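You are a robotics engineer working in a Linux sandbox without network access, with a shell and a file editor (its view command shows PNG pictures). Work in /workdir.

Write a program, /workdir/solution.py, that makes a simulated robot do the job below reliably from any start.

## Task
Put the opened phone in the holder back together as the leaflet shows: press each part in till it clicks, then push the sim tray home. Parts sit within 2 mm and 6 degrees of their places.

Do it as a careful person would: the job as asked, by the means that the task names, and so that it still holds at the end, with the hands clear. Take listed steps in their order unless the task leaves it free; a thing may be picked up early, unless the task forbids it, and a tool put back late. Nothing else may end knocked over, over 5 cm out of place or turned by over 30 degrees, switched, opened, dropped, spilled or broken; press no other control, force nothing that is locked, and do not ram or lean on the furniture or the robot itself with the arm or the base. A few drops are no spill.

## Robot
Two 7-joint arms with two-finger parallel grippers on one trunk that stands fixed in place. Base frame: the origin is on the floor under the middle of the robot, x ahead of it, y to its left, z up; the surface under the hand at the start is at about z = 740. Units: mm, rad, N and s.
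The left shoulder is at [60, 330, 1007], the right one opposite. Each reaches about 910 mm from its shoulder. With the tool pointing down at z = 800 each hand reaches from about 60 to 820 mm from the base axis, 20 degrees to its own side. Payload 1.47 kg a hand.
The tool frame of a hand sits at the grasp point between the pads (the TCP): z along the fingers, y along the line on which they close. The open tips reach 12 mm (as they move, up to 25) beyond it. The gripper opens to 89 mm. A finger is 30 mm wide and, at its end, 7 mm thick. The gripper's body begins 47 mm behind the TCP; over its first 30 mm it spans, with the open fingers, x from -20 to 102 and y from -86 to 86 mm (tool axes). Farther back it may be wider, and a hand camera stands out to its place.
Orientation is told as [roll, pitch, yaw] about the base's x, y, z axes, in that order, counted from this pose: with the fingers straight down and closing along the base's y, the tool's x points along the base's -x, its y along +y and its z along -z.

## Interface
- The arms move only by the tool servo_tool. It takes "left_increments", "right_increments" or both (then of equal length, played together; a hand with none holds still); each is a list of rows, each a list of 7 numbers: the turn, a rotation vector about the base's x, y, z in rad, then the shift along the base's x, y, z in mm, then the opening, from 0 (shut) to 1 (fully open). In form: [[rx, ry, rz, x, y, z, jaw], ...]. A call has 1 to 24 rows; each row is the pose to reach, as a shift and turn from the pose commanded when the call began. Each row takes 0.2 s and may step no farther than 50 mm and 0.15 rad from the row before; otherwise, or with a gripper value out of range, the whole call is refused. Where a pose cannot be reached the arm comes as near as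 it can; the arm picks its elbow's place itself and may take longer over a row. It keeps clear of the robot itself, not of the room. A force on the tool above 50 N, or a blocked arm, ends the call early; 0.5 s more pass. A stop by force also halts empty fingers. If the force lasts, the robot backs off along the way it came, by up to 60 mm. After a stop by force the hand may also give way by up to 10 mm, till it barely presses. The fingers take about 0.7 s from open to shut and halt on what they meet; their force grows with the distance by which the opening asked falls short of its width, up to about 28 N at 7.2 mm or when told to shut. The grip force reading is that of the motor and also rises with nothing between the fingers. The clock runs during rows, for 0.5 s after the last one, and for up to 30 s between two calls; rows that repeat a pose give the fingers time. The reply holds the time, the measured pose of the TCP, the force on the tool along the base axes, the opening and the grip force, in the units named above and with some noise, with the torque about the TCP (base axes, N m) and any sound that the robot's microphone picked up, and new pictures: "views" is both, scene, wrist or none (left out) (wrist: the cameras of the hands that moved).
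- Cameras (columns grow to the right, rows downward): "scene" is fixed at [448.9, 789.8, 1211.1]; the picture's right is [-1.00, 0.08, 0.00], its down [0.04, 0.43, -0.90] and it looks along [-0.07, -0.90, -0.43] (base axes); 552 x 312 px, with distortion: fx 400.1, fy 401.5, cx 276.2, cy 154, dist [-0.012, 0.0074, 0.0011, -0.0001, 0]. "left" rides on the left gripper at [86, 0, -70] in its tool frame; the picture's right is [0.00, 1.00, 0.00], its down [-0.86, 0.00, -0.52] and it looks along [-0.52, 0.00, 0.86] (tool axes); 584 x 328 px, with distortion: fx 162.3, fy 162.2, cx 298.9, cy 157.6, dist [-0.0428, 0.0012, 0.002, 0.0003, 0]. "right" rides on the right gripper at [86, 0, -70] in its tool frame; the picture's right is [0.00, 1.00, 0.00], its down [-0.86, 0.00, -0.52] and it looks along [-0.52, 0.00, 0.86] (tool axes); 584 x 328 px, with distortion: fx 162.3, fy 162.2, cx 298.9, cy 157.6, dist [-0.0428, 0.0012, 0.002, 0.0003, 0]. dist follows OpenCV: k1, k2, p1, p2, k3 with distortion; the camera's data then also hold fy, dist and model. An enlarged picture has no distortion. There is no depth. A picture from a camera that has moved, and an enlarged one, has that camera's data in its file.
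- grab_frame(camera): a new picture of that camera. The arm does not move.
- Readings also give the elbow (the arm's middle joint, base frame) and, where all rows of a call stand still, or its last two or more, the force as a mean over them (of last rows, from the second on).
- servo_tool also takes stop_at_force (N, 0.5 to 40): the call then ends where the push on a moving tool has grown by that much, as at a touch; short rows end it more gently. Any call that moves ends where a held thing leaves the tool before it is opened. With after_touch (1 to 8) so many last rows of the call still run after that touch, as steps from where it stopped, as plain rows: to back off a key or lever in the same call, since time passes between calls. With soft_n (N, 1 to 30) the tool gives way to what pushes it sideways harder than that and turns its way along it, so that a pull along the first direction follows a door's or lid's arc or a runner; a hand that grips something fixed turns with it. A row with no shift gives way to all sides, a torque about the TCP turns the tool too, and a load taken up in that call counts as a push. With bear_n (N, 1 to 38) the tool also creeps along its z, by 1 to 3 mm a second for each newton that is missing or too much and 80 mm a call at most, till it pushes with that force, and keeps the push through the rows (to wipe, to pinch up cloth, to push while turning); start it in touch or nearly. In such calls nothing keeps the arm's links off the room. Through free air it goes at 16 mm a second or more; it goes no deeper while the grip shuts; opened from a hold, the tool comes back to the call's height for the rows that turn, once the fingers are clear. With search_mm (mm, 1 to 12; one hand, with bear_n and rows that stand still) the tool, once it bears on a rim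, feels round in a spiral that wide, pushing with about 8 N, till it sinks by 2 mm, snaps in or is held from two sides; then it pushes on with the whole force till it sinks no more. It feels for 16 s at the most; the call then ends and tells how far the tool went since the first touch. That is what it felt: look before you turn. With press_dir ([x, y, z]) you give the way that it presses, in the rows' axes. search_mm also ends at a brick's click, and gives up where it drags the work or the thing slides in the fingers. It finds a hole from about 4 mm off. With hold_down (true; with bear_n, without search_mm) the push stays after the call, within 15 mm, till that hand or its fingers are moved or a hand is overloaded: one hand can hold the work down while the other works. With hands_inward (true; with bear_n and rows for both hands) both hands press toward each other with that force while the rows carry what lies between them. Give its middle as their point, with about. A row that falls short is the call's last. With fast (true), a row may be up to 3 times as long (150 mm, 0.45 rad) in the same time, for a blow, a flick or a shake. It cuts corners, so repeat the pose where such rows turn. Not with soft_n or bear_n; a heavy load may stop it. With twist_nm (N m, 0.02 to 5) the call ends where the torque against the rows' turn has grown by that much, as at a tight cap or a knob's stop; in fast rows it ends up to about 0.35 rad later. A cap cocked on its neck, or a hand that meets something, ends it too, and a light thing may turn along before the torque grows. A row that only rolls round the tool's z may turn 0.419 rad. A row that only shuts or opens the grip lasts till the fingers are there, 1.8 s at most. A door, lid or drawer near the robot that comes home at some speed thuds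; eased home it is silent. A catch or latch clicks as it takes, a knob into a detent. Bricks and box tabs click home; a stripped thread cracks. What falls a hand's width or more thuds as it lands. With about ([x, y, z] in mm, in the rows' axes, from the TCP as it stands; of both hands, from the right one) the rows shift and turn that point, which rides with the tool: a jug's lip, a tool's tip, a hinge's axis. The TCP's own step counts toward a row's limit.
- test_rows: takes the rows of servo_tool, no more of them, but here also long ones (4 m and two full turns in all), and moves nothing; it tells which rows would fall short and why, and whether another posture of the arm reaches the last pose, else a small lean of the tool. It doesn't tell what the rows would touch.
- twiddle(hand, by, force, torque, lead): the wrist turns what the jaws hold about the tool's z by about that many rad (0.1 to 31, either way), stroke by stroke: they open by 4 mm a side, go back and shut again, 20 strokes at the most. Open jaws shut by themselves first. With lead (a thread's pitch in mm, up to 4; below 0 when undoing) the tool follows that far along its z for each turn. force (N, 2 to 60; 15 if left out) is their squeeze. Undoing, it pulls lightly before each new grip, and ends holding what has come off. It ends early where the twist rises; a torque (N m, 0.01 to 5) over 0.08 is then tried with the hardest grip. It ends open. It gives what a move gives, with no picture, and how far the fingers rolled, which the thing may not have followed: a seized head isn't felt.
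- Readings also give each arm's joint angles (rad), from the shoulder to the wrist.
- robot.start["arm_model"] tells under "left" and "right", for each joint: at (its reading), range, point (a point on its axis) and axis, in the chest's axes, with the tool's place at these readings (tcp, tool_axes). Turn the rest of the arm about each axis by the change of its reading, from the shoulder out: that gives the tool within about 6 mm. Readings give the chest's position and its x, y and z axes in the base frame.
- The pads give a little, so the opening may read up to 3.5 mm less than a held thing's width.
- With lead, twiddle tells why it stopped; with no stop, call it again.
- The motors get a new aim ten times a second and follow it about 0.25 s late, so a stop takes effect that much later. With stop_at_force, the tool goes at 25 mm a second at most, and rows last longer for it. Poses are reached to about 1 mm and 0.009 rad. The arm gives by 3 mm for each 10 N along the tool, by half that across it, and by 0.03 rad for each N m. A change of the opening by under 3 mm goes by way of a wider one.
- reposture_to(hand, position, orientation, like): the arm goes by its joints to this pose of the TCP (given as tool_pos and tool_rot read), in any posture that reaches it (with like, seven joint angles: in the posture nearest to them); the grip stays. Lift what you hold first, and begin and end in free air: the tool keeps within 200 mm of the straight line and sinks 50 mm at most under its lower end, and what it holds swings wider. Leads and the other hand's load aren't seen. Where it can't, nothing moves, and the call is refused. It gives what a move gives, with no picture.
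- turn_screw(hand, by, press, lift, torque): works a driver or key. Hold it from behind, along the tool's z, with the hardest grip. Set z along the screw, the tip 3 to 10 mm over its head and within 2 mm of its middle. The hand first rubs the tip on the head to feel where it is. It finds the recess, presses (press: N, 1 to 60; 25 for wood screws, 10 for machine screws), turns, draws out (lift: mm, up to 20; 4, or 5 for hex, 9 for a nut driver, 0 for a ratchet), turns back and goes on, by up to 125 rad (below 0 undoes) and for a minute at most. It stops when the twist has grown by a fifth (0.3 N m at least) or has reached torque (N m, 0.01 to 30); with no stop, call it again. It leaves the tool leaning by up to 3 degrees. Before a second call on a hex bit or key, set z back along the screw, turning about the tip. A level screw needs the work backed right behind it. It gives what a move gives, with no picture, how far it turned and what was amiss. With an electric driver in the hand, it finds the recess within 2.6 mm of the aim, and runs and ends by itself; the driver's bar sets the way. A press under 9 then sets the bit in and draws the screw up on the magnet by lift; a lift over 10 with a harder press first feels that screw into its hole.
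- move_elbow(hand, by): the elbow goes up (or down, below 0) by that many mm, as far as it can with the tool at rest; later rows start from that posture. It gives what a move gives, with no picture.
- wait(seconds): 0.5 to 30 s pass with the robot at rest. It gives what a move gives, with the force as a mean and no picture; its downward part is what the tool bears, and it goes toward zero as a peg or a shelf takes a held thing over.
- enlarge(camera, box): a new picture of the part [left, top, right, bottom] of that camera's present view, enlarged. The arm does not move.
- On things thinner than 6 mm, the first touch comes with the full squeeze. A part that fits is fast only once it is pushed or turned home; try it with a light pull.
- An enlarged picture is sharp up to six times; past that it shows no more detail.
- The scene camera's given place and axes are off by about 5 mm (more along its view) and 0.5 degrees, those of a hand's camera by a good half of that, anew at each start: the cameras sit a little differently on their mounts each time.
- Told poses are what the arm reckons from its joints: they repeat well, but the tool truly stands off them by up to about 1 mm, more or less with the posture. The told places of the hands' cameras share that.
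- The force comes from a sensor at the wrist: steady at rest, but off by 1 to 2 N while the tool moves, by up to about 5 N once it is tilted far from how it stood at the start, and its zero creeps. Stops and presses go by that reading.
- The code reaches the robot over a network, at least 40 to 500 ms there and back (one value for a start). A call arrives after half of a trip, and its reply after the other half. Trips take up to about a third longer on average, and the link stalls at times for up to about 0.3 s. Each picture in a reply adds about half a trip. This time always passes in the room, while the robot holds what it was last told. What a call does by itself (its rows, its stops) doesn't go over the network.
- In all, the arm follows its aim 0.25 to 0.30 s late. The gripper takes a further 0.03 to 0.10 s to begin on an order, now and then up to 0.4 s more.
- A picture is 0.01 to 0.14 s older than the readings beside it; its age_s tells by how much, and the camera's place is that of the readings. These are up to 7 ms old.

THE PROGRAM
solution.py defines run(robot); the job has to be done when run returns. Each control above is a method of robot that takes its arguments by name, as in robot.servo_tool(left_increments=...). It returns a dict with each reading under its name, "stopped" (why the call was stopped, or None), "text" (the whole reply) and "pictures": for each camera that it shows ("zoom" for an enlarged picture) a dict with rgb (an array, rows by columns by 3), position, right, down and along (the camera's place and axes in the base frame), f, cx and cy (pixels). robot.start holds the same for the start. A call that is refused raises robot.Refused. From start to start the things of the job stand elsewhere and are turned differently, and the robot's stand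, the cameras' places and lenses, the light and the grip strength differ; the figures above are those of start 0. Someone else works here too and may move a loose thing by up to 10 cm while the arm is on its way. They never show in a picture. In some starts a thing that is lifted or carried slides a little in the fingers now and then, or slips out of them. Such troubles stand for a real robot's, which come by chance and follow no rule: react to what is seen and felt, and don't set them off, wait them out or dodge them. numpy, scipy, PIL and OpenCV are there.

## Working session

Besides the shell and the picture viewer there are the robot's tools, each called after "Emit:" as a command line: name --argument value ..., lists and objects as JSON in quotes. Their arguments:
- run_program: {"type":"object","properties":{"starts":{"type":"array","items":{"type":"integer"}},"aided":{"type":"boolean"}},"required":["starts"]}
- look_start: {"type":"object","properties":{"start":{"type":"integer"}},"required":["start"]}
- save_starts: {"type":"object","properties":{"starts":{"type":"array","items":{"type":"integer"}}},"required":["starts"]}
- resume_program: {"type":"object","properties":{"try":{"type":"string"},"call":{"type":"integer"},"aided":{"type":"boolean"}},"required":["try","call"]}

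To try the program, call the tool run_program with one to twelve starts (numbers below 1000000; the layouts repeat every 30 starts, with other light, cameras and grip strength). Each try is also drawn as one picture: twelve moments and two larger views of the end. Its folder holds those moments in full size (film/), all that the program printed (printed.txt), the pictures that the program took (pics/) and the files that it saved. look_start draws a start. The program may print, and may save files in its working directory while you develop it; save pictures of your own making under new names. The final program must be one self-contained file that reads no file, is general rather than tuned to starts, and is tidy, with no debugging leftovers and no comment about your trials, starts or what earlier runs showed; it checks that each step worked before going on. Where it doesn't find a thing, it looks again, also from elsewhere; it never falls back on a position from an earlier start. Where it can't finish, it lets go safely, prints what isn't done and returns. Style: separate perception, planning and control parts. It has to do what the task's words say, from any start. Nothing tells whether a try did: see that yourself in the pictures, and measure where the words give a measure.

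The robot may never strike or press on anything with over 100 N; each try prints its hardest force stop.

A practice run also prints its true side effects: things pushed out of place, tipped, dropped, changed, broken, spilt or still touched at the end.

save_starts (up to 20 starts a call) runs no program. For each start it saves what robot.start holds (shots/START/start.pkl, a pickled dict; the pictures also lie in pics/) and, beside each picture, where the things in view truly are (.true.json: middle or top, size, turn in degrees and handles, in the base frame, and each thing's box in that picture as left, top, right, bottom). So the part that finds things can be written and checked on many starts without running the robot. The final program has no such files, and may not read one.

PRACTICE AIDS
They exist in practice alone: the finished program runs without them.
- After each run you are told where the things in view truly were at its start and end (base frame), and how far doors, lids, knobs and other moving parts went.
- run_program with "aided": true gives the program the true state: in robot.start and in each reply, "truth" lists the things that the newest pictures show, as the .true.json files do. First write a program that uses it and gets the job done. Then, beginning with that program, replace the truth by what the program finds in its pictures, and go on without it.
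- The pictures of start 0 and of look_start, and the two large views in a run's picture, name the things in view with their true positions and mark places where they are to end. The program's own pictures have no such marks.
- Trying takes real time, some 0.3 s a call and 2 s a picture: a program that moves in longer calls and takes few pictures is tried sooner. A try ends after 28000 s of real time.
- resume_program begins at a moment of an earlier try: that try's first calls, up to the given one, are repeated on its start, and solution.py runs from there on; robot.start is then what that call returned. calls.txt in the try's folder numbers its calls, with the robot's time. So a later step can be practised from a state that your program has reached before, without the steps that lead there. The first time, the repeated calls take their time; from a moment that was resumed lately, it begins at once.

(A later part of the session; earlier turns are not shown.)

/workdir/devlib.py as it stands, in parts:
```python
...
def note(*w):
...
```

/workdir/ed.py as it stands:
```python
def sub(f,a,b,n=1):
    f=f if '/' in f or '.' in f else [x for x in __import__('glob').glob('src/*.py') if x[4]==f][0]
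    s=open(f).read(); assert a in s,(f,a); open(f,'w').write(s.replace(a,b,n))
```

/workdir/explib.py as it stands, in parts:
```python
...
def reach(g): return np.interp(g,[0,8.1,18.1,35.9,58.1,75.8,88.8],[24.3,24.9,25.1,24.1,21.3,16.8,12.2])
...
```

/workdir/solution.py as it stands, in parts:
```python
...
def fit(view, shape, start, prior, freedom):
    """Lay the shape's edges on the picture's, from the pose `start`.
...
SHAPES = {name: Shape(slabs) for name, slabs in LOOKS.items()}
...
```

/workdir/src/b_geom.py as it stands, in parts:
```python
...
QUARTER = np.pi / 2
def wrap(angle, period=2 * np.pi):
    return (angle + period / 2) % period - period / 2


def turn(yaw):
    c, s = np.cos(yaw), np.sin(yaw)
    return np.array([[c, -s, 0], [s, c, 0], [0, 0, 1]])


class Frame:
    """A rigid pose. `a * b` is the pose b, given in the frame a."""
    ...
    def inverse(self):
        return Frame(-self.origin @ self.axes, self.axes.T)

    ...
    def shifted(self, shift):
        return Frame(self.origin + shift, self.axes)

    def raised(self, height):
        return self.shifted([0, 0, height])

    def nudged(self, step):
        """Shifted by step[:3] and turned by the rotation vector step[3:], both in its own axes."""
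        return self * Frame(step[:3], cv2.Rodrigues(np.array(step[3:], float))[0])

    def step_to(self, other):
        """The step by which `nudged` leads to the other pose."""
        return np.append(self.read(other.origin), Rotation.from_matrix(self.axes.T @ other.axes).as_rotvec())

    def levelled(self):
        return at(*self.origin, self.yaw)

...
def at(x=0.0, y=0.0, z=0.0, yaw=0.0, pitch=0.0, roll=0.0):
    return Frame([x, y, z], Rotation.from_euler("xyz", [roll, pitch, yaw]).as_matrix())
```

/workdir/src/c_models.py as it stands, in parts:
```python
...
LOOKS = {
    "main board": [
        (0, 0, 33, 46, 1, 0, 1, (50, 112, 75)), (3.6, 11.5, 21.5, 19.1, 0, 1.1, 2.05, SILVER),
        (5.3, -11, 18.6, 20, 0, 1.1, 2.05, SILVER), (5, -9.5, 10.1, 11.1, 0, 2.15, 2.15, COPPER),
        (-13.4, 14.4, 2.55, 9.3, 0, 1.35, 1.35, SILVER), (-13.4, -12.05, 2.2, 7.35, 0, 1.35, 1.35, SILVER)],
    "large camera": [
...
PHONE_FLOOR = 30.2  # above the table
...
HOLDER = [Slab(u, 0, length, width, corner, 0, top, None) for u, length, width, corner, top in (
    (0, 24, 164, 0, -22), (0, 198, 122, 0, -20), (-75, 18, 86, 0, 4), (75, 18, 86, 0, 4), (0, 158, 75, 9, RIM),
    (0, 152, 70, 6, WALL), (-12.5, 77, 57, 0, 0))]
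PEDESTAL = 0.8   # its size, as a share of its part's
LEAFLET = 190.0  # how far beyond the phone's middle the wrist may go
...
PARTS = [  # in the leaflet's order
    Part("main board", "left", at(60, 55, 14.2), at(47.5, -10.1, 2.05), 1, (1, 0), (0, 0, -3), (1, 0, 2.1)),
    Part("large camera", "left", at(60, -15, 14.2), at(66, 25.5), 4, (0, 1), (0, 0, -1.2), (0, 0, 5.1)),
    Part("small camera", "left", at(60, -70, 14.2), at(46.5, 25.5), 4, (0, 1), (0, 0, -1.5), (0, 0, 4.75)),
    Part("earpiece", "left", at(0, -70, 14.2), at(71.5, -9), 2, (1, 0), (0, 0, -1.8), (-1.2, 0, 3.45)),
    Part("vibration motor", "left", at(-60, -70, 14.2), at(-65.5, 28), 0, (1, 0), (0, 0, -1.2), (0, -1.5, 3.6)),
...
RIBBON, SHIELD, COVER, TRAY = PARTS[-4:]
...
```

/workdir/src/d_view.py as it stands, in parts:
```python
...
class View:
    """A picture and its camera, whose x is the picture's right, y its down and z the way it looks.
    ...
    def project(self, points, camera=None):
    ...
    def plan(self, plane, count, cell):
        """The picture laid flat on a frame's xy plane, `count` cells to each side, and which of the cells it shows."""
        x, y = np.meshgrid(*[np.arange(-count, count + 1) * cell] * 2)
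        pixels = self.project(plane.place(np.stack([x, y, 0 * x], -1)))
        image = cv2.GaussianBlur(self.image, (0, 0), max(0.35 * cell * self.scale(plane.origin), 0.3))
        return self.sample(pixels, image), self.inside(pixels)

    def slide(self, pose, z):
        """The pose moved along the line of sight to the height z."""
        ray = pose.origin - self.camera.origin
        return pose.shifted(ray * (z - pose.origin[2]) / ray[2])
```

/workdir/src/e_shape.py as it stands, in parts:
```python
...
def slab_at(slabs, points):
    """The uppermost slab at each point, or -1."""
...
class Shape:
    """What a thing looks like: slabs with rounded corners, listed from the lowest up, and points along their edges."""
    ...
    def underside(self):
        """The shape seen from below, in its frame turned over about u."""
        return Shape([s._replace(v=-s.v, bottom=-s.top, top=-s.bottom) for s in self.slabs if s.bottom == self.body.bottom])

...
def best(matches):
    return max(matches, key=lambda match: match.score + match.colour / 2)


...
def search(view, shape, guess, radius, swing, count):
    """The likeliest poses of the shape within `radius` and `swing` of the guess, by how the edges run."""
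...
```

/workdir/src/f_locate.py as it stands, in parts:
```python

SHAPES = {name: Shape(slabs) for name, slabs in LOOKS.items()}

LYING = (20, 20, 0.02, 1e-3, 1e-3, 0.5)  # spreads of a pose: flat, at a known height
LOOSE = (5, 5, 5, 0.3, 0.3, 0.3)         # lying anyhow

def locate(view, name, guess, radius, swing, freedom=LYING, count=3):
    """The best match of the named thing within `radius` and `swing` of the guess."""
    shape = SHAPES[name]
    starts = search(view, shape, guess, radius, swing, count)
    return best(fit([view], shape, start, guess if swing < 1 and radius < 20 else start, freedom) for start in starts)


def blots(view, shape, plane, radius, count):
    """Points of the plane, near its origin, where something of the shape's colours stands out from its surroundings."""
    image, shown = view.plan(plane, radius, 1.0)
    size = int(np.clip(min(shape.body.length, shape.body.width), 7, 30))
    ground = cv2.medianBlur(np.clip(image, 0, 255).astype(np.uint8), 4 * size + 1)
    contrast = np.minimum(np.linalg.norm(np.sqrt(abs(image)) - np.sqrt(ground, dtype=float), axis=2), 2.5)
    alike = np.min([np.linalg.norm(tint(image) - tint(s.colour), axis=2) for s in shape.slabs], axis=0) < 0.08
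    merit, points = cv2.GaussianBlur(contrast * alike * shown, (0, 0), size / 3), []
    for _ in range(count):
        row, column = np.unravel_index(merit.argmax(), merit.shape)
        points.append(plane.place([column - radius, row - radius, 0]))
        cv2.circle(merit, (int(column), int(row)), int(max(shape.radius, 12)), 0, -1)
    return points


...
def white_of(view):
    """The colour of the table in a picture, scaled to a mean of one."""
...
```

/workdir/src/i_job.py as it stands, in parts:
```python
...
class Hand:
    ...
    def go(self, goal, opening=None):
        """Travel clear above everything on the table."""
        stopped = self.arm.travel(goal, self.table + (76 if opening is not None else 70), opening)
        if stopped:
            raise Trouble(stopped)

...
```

View /workdir/start0/pics/000_scene.png

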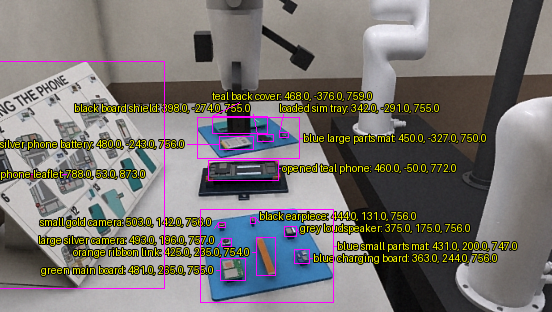

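```bash
cd /workdir && cat > src/g_plan.py <<'EOF'


# ---------------------------------------------------------------------------------------------------------------------
# Planning
# ---------------------------------------------------------------------------------------------------------------------

FINGER = 15.0  # half the width of a finger
OPEN = 88.8    # the widest opening
LEANS = np.radians(np.arange(0, 35, 2))
PINCH_LEANS = np.radians([38, 48, 0, -30, 56])

# hand:  the hand's pose in the part's frame
# width: the part's width between the pads
# slack: how far short of that pose the fingers may come to rest, when they are to go down till they touch
Grip = namedtuple("Grip", "hand width slack")


class Trouble(Exception):
    """A step that did not work."""


def tip_depth(gap):
    """How far the fingertips reach beyond the TCP."""
    return np.interp(gap, [0, 8.1, 18.1, 35.9, 58.1, 75.8, OPEN], [24.3, 24.9, 25.1, 24.1, 21.3, 16.8, 12.2])


CORNER = np.array([0.5 - FINGER, 0, -tip_depth(0)])  # the corner of the shut fingertips that feels and presses


def hand_points(gap):
    """Points on the fingers, under the gripper's body and round the wrist."""
    section = [(x, 0) for x in range(-15, 16, 3)] + list(product((-FINGER, 0, FINGER), range(4, 45, 5)))
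    fingers = [(x, side * (gap / 2 + share * (6 + up / 4)), up - tip_depth(gap))
               for x, up in section for side in (-1, 1) for share in (0.1, 0.55, 1)]
    body = list(product(np.linspace(-102, 20, 7), np.linspace(-86, 86, 9), [47]))
    wrist = [(75 * np.cos(angle), 75 * np.sin(angle), 150) for angle in np.arange(12) * np.pi / 6]
    return np.array(fingers + body + wrist)


def box_points(shape, scale=1.0, margin=0.0, count=2):
    """A grid over the underside and the top of the box round a shape."""
    u, v = (np.linspace(-1, 1, count) * (scale * half + margin) for half in abs(shape.points).max(0))
    return np.array(list(product(u, v, (shape.heights.min(), shape.heights.max()))))


class Relief:
    """A map, in cells of 1 mm, of how high the things stand that the hands have to keep clear of."""

    SPAN = 600

    def __init__(self, phone, mat, side, fitted, waiting):
        self.phone, self.corner = phone, phone.origin[:2] - self.SPAN
        self.map = np.full((2 * self.SPAN, 2 * self.SPAN), phone.origin[2] - PHONE_FLOOR)
        self.add(phone, HOLDER)
        self.add(mat, SHAPES[f"{side} mat"].slabs)
        for part in PARTS:
            slabs, body = SHAPES[part.name].slabs, SHAPES[part.name].body
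            if part in fitted:
                self.add(phone * part.seat, slabs)
            if part.side == side:
                pedestal = body._replace(length=PEDESTAL * body.length, width=PEDESTAL * body.width, corner=0, top=0)
                self.add(mat * part.rest, slabs if part in waiting else [pedestal])
        self.map = cv2.dilate(self.map, np.ones((3, 3)))

    def cells(self, points):
        return tuple(np.clip(np.round(points[:, :2] - self.corner).astype(int), 0, 2 * self.SPAN - 1).T)

    def add(self, frame, slabs):
        size = int(max(np.hypot(abs(s.u) + s.length / 2, abs(s.v) + s.width / 2) for s in slabs)) + 1
        points = np.mgrid[-size:size + 1, -size:size + 1, :1].reshape(3, -1).T + frame.origin
        owner = slab_at(slabs, frame.read(points)[:, :2])
        cells, tops = self.cells(points[owner >= 0]), np.array([s.top for s in slabs])[owner[owner >= 0]]
        self.map[cells] = np.maximum(self.map[cells], frame.origin[2] + tops)

    def height(self, points):
        return self.map[self.cells(np.atleast_2d(points))]

    def clearance(self, hand, gap):
        """How far the hand is above everything; a hand that would stand in the leaflet has none."""
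        points = hand.place(hand_points(gap))
        beyond = self.phone.read(points)[:, 0] - LEAFLET - 0.4 * (points[:, 2] - self.phone.origin[2])
        return (points[:, 2] - self.height(points)).min() if beyond.max() < 0 else -np.inf


class Reach:
    """Which poses an arm takes at ease: the elbow up and a little bent, the wrist short of its stops."""

    TWIST = (0.2, 5.3)

    def __init__(self, start, side):
        model = start["arm_model"][side]
        shoulder, elbow, wrist = (np.array(model["point"][i]) for i in (1, 3, 5))
        self.shoulder = np.array(start["chest position"]) + shoulder @ np.array(start["chest axes"])
        self.length = np.linalg.norm(elbow - shoulder) + np.linalg.norm(wrist - elbow) - 12
        self.tool = abs((wrist - model["tcp"]) @ model["tool_axes"][2])
        self.offset = np.sqrt(np.sum((wrist - model["tcp"]) ** 2) - self.tool ** 2)
        self.outward = 1 if side == "left" else -1

    def bearing(self, point):
        return np.arctan2(point[1] - self.shoulder[1], point[0] - self.shoulder[0])

    def twist(self, pose):
        """How far the wrist is turned from its first stop, where the camera is on the shoulder's side."""
        return wrap(self.outward * (pose.yaw - self.bearing(pose.origin)) - 2.8) + 2.8

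    def yaw(self, pose):
        """The pose's yaw, counted within the turn that the wrist allows."""
        return self.bearing(pose.origin) + self.outward * self.twist(pose)

    def facing(self, point, yaw=0.0):
        """A level frame at the point, turned as nearly to the yaw as the wrist allows."""
        twist = np.clip(self.twist(at(*point, yaw)), self.TWIST[0] + 0.1, self.TWIST[1] - 0.1)
        return at(*point, self.bearing(point) + self.outward * twist)

    def allows(self, *poses):
        for pose in poses:
            x, y, z = pose.read(self.shoulder)
            span = np.hypot(z - self.tool, np.hypot(x, y) - self.offset)
            if span > self.length or not self.TWIST[0] < self.twist(pose) < self.TWIST[1]:
                return False
        return True

    def serves(self, pose):
        """Whether the hand can come down to the pose from above."""
        return self.allows(pose, pose.raised(25))

    def nearest(self, pose):
        """The pose, moved toward the shoulder if it is out of reach, or away from it if the arm would be cramped."""
        away = turn(self.bearing(pose.origin))[:, 0]
        pose = pose.shifted(away * max(450 - (pose.origin - self.shoulder) @ away, 0))
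        return next(filter(self.allows, (pose.shifted(-back * away) for back in range(0, 400, 5))), pose)

    def lean_to(self, spot, place, least=0.0):
        """The hand pose that brings a spot of the hand to a level frame, leaning no more than it must."""
        for lean in LEANS:
            outward = at(yaw=self.bearing(place.origin) - place.yaw)
            for tilt in (at(pitch=-max(lean, least)), outward * at(pitch=-lean) * outward.inverse() * at(pitch=-least)):
                pose = place * tilt * at(*-np.array(spot))
                if self.serves(pose):
                    return pose
        raise Trouble("it is out of reach")


def turns_of(part):
    """The turns after which a part looks as before."""
    count = part.symmetry or 8
    return [at(yaw=2 * np.pi * k / count) for k in range(count)]


def offset(part, pose, place):
    """The part's pose in the frame of a place, turned as nearly like it as its symmetry allows."""
    local = place.inverse() * pose
    rest = wrap(local.yaw, 2 * np.pi / part.symmetry) if part.symmetry else 0
    return local * at(yaw=rest - local.yaw)


def lies_at(part, pose, place, distance, tilt):
    local = offset(part, pose, place)
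    return np.hypot(*local.origin[:2]) < distance and abs(local.yaw) < 0.25 and local.tilt < tilt


def grips_of(part):
    """The ways to take a part from its pedestal, the best first. Leaning fingers hold it near their low corner."""
    body = SHAPES[part.name].body
    leans = LEANS[LEANS > 0.5] if part is RIBBON else LEANS
    for half_turn, lean, quarters, sign in product((0, 2), leans, part.grips, (-1, 1)):
        width = body.length if quarters % 2 else body.width
        hold = at(*part.hold, (quarters + half_turn) * QUARTER)
        if part is not TRAY:
            hand = hold * at(pitch=sign * lean) * at(-sign * (FINGER - 3) * (lean > 0))
        elif half_turn == 0 and lean < 0.25:
            hand = (hold * at(-FINGER) * at(pitch=sign * lean) * at(FINGER)).raised(sign * lean * FINGER + lean * 5)
        else:
            continue
        yield Grip(hand * at(z=tip_depth(width)), width, 0)


def plan_grip(reach, part, pose, goal):
    """A grip with which the arm reaches both the part on its pedestal and the pose where it is let go."""
    for grip in grips_of(part):
        if reach.serves(pose * grip.hand) and reach.serves(goal * grip.hand):
            return grip
    raise Trouble("no grip reaches both the part and its place")


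def pinches_of(reach, relief, part, pose):
    """The ways to take a part that lies anyhow, by the low corners of the fingers; the best come first."""
    body = SHAPES[part.name].body
    thickness = body.top - body.bottom
    depth = max(thickness + 1, 3.8)
    yaws = np.arange(4) * QUARTER if part.symmetry else np.arange(8) * QUARTER / 2
    for share, lean, yaw in product((0, 0.35, -0.35, 0.65, -0.65), PINCH_LEANS, yaws):
        width, length = abs(turn(yaw)[:2, :2].T @ [body.length, body.width])[::-1] if part.symmetry else [body.width] * 2
        middle = pose * at(body.u, body.v, body.bottom + thickness / 2, yaw)
        across = middle.axes[:, 1]
        if width > OPEN - 12 or abs(across[2]) > 0.5:
            continue
        ahead = np.cross(across, [0, 0, 1]) / np.hypot(*across[:2])
        level = Frame(middle.place([share * length / 2, 0, 0]), np.column_stack([ahead, across, np.cross(ahead, across)]))
        corner = at(-np.sign(lean) * FINGER, 0, tip_depth(width))
        hand = level * at(z=thickness / 2 - depth) * at(pitch=lean) * corner
        slack = depth - (min(2.8, thickness - 0.7) if lean else 2.8)
        if reach.serves(hand) and relief.clearance(hand, width + 6) > -slack:
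            yield Grip(pose.inverse() * hand, width, slack)


def plan_pinches(reach, relief, part, pose, place):
    """Pinches, each with the turn of the place that it can bring the part to, or else with None."""
    pinches = list(pinches_of(reach, relief, part, pose))
    goals = [place] if part is TRAY else [place * turned for turned in turns_of(part)]
    direct = [(grip, goal) for grip in pinches for goal in goals if grip.hand.tilt < 1.05
              and reach.serves(goal * grip.hand) and relief.clearance(goal * grip.hand, grip.width + 2) > -7.5]
    return direct or [(grip, None) for grip in sorted(pinches, key=lambda grip: laying(part, grip.hand)[1])]


def laying(part, hand):
    """How a part, with the hand at that pose in its frame, is laid on flat ground.

    Gives the edge on which it comes down, as a frame whose x points away from the part, and how steeply it then stands.
    """
    shape, options = SHAPES[part.name], []
    points = hand.place(hand_points(0))
    for sign in (1, -1):
        across = at(yaw=np.arctan2(-sign * hand.axes[0, 1], sign * hand.axes[1, 1]))
        hinge = across * at(across.read(shape.outline)[:, 0].max())
        for angle in np.radians(np.arange(0, 150, 5)):
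            tipped = hinge * at(pitch=angle) * hinge.inverse()
            if (tipped * hand).tilt < 1.05 and tipped.place(points)[:, 2].min() > (2 if angle > 0.6 else -5):
                options.append((hinge, angle))
                break
    return min(options, key=lambda option: option[1], default=(at(), np.pi))


def free_places(relief, part, mat, near, yaw):
    """Poses on the mat where the part would lie flat with room round it, the nearest to a point and a yaw first."""
    shape, body = SHAPES[part.name], SHAPES[f"{part.side} mat"].body
    support = np.vstack([box_points(shape, 0.5, count=5), box_points(shape, 0, 8, 3)])
    room = box_points(shape, 1, 9, 15)
    spots = mat.place([(u, v, 0) for u in np.arange(20, body.length, 10) - body.length / 2
                       for v in np.arange(20, body.width, 10) - body.width / 2])
    for step in (0, 1, -1, 2, -2, 3, -3, 4):
        for spot in sorted(spots, key=lambda spot: np.linalg.norm((spot - near)[:2])):
            place = at(*spot[:2], relief.height(spot)[0], yaw + step * QUARTER / 2)
            under, around = (relief.height(place.place(points)) - place.origin[2] for points in (support, room))
            if under.min() > -0.5 and around.max() < 0.5 and place.origin[2] > mat.origin[2] + 2:
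                yield place


def plan_laying(reach, relief, part, held, gap, places):
    """The first of these places where the held part can be laid: its hinge and how steeply it comes down on that."""
    hinge, angle = laying(part, held.inverse())
    for place in places:
        hand = place * hinge * at(pitch=angle) * hinge.inverse() * held.inverse()
        if reach.serves(hand) and relief.clearance(hand, gap + 8) > (1 if angle > 0.6 else -5):
            return place, hinge, angle
    raise Trouble("there is no room to lay it down")


def plan_drag(reach, relief, part, pose, spot):
    """The yaw at which a fingertip can be put on a spot of a part that cannot be gripped, and the way to draw it."""
    def openness(shift):
        heights = relief.height(pose.levelled().shifted(shift).place(box_points(shape, 1, 10, 9)))
        on_the_way = relief.height(np.linspace(spot, spot + shift, 12)).max()
        return -np.ptp(heights) - 5 * max(on_the_way - spot[2] + 1, 0) + 0.3 * shift @ downhill

    shape = SHAPES[part.name]
    downhill = pose.axes[:, 2] * np.sign(pose.axes[2, 2] - 0.15)
    shift = max((20 * turn(angle)[:, 0] for angle in np.arange(12) * np.pi / 6), key=openness)
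    stances = [reach.facing(spot, quarter * QUARTER) for quarter in range(4)]
    stance = max(stances, key=lambda place: min(relief.clearance(place * at(pitch=-0.35) * at(*-CORNER), 0), 1))
    return stance.yaw, shift
EOF
cat > src/h_arm.py <<'EOF'


# ---------------------------------------------------------------------------------------------------------------------
# Control
# ---------------------------------------------------------------------------------------------------------------------

class Progress:
    """What both hands know: roughly where the phone is, what is in it, and how many clicks are still to be heard."""

    def __init__(self):
        self.phone, self.fitted, self.owed = at(560, 0), [], 0

    def hear(self, reply):
        sounds = " ".join(line for line in reply.get("text", "").splitlines() if line.startswith("heard"))
        if sounds:
            note("   !", sounds)
        self.owed += sounds.count("pop") - sounds.count("snap") - sounds.count("click")


class Arm:
    """One arm with its gripper and camera."""

    def __init__(self, robot, side, progress):
        self.robot, self.side, self.progress = robot, side, progress
        self.reach = Reach(robot.start, side)
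        self.take(robot.start)
        self.aim, self.opening = self.pose, self.gap
        self.lens = View(robot.start["pictures"][side])
        self.eye, self.pictures = self.pose.inverse() * self.lens.told, 1
        self.mount, self.white = np.zeros(6), white_of(self.lens)

    def order(self, control, **arguments):
        try:
            reply = control(**arguments)
        except self.robot.Refused as refusal:
            raise Trouble(f"the robot refused a move ({refusal})")
        self.progress.hear(reply)
        return reply

    def take(self, reply):
        self.reply = reply
        self.pose = at(*self.read("tool_pos"), *self.read("tool_rot")[::-1])

    def read(self, name):
        return np.array(self.reply[f"{self.side}_{name}"], float)

    @property
    def gap(self):
        return float(self.read("finger_gap"))

    def holds(self, width):
        return self.read("grip_force") > 1.5 and -2.5 < self.gap - width < 1.5

    def is_at(self, pose, distance):
        miss = pose.step_to(self.pose)
        return np.linalg.norm(miss[:3]) < distance and np.linalg.norm(miss[3:]) < 0.015 + distance / 150

    def play(self, poses, openings=None, **options):
        """Send poses as the rows of one call. Tells whether something stopped the hand."""
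        rows = [[*Rotation.from_matrix(pose.axes @ self.aim.axes.T).as_rotvec().tolist(),
                 *(pose.origin - self.aim.origin).tolist(), float(opening / OPEN)]
                for pose, opening in zip(poses, openings or [self.opening] * len(poses))]
        self.take(self.order(self.robot.servo_tool, **{f"{self.side}_increments": rows}, **options))
        stopped = self.reply["stopped"]
        if stopped and "stop_at_force" not in options or not stopped and not self.is_at(poses[-1], 8):
            note("   !", stopped, poses[-1].step_to(self.pose), self.gap, self.read("joint angles"))
        self.aim = poses[-1] if not stopped and self.is_at(poses[-1], 8) else self.pose
        if stopped and "left the tool" in stopped:
            raise Trouble("it left the fingers")
        return bool(stopped)

    def unwind(self, pose):
        """Go to a pose in free air by the joints, into the plain posture with the elbow up."""
        like = [-self.reach.outward * self.reach.bearing(pose.origin), 0.4, 0, 1.9, 0, 1, self.reach.twist(pose) - np.pi]
        self.take(self.order(self.robot.reposture_to, hand=self.side, position=pose.origin.tolist(),
                             orientation=Rotation.from_matrix(pose.axes).as_euler("xyz").tolist(),
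                             like=[float(angle) for angle in like]))
        self.aim = self.pose

    def path(self, start, goal, pace):
        """Poses from start to goal, at most `pace` mm apart, turning the way that the wrist allows."""
        first, last = (np.array([*pose.origin, self.reach.yaw(pose),
                                 *Rotation.from_matrix(pose.axes @ turn(-pose.yaw)).as_rotvec()]) for pose in (start, goal))
        shift, swing, tilt = (np.linalg.norm(change) for change in np.split(last - first, [3, 4]))
        steps = np.linspace(first, last, int(max(shift / pace, (swing + tilt) / 0.13)) + 2)[1:]
        return [Frame(step[:3], Rotation.from_rotvec(step[4:]).as_matrix() @ turn(step[3])) for step in steps]

    def move(self, *goals, pace=40, opening=None, rest=1, **options):
        """Go through the goals in straight lines, as far as the arm follows. Tells whether something stopped it."""
        if opening is not None:
            self.opening = float(np.clip(opening, 0, OPEN))
        poses = [pose for start, goal in zip((self.aim, *goals), goals) for pose in self.path(start, goal, pace)]
        poses += poses[-1:] * rest
        for rows in np.array_split(poses, (len(poses) - 1) // 22 + 1):
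            stopped = self.play(list(rows), **options)
            if self.aim is not rows[-1]:
                break
        return stopped

    def travel(self, goal, floor, load, opening=None):
        """Go up till the hand and the points of its load are above the floor, then across, and down to the goal."""
        def clear(pose):
            return pose.raised(max(floor - pose.place(points)[:, 2].min(), 0))

        def glide(*goals, **options):
            if self.move(*goals, pace=pace, **options):
                raise Trouble("the hand met something on its way")

        points, pace = np.vstack([hand_points(0), *load]), 20 if load else 30
        if opening not in (None, self.opening) and not self.is_at(clear(self.pose), 5):
            glide(clear(self.aim), rest=0)
        glide(*map(clear, [self.aim, *self.path(self.aim, goal, pace - 1)]), opening=opening)
        if not self.is_at(clear(goal), 6):
            note("* unwinding", self.read("joint angles"), clear(goal).step_to(self.pose))
            glide(clear(self.aim).raised(40))
            self.unwind(clear(goal).raised(40))
        for _ in range(3):
            if self.is_at(goal, 1):
                return
            if self.is_at(self.aim, 1):
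                glide(goal)
            else:
                self.aim = self.pose
                glide(goal)
        if not self.is_at(goal, 3):
            raise Trouble("the arm does not get there")

    def ease_fingers(self, opening):
        """Move the fingers slowly: shut at speed, they tip a thin part over."""
        openings = [*np.linspace(self.opening, opening, 13)[1:], opening, opening]
        self.opening = opening
        self.play([self.aim] * len(openings), openings)

    def open_fingers(self, opening):
        self.move(self.aim, opening=opening, rest=3)

    def feel(self, shift, force=2.0, pace=0.8):
        """Creep by the shift till the push has grown by the force. Tells whether it did."""
        return self.move(self.aim.shifted(shift), pace=pace, rest=0, stop_at_force=force)

    def settle(self, goal, tolerance, hop=(0, 0, 3)):
        """The arm lands with some scatter: hop off and land again till it is within the tolerances of the goal."""
        aim = goal
        for _ in range(8):
            miss = self.pose.origin - goal.origin
            if np.all(abs(miss) <= tolerance):
                break
            aim = aim.shifted(-0.3 * miss)
            if self.move(aim.shifted(hop), aim, pace=4, stop_at_force=4):
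                break

    def view(self, picture):
        """The camera's told place is steadier than the hand's, so each picture also tells where the hand is."""
        view = View(picture, self.mount, self.white)
        self.pictures += 1
        self.eye = self.eye.nudged(self.eye.step_to(self.pose.inverse() * view.told) / self.pictures)
        self.pose = view.told * self.eye.inverse()
        return view

    def look_around(self):
        return self.view(self.order(self.robot.grab_frame, camera=self.side)["pictures"][self.side])

    def look(self, pose, radius):
        """An enlarged picture of what lies within the radius of a pose."""
        return self.look_at(pose.place([radius * turn(angle)[:, 0] for angle in np.arange(8) * np.pi / 4]))

    def look_at(self, points, margin=0):
        """An enlarged picture of some points."""
        pixels = self.lens.project(points, (self.pose * self.eye).nudged(self.mount))
        size = self.lens.size * np.clip(((np.ptp(pixels, axis=0) + 2 * margin) / self.lens.size).max(), 1 / 6, 1)
        corner = np.clip((pixels.min(0) + pixels.max(0) - size) / 2, 0, self.lens.size - size)
        box = [*corner.tolist(), *(corner + size).tolist()]
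        return self.view(self.order(self.robot.enlarge, camera=self.side, box=box)["pictures"]["zoom"])
EOF
python - <<'EOF'
from ed import sub
sub('h','''            if self.is_at(self.aim, 1):
                glide(goal)
            else:
                self.aim = self.pose
                glide(goal)
''','''            if not self.is_at(self.aim, 1):
                self.aim = self.pose
            glide(goal)
''')
sub('f','''SHAPES = {name: Shape(slabs) for name, slabs in LOOKS.items()}
''','''SHAPES = {name: Shape(slabs) for name, slabs in LOOKS.items()}
OVER = at(roll=np.pi)
''')
sub('f','''    shape = SHAPES[name]
    starts = search(view, shape, guess, radius, swing, count)
    return best(fit([view], shape, start, guess if swing < 1 and radius < 20 else start, freedom) for start in starts)
''','''    shape, side = side_shown(view, SHAPES[name], guess)
    starts = search(view, shape, guess * side, radius, swing, count)
    match = best(fit([view], shape, start, guess * side if swing < 1 and radius < 20 else start, freedom) for start in starts)
    return match._replace(pose=match.pose * side)
''')
sub('f','''def locate(view''','''def side_shown(view, shape, pose):
    """The side of a shape at a pose that the camera sees, and that side's frame in the shape's."""
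    return (shape, at()) if pose.read(view.camera.origin)[2] > 0 else (shape.underside(), OVER)


def locate(view''')
sub('f','''def blots(view, shape, plane, radius, count):
    """Points of the plane, near its origin, where something of the shape's colours stands out from its surroundings."""
    image, shown = view.plan(plane, radius, 1.0)
''','''def blots(view, shape, plane, radius, count, wanted):
    """The wanted points of a plane where something of the shape's colours stands out from its surroundings."""
    image, shown = view.plan(plane, radius, 1.0)
    rows, columns = np.mgrid[-radius:radius + 1, -radius:radius + 1]
    shown &= wanted(plane.place(np.stack([columns, rows, 0 * rows], -1)))
''')
sub('f','''        row, column = np.unravel_index(merit.argmax(), merit.shape)
        points.append''','''        row, column = np.unravel_index(merit.argmax(), merit.shape)
        if merit[row, column] < 0.3:
            break
        points.append''')
sub('d','''    def slide(self, pose, z):''','''    def covers(self, frame, half, points):
        """Which points are seen through a rectangle of that half size in a frame's xy plane."""
        lens, ends = frame.read(self.camera.origin), frame.read(points)
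        return np.all(abs(lens[:2] + (ends - lens)[..., :2] * lens[2] / (lens[2] - ends[..., 2:])) < half, axis=-1)

    def slide(self, pose, z):''')
EOF
```

```text
(no output)
```

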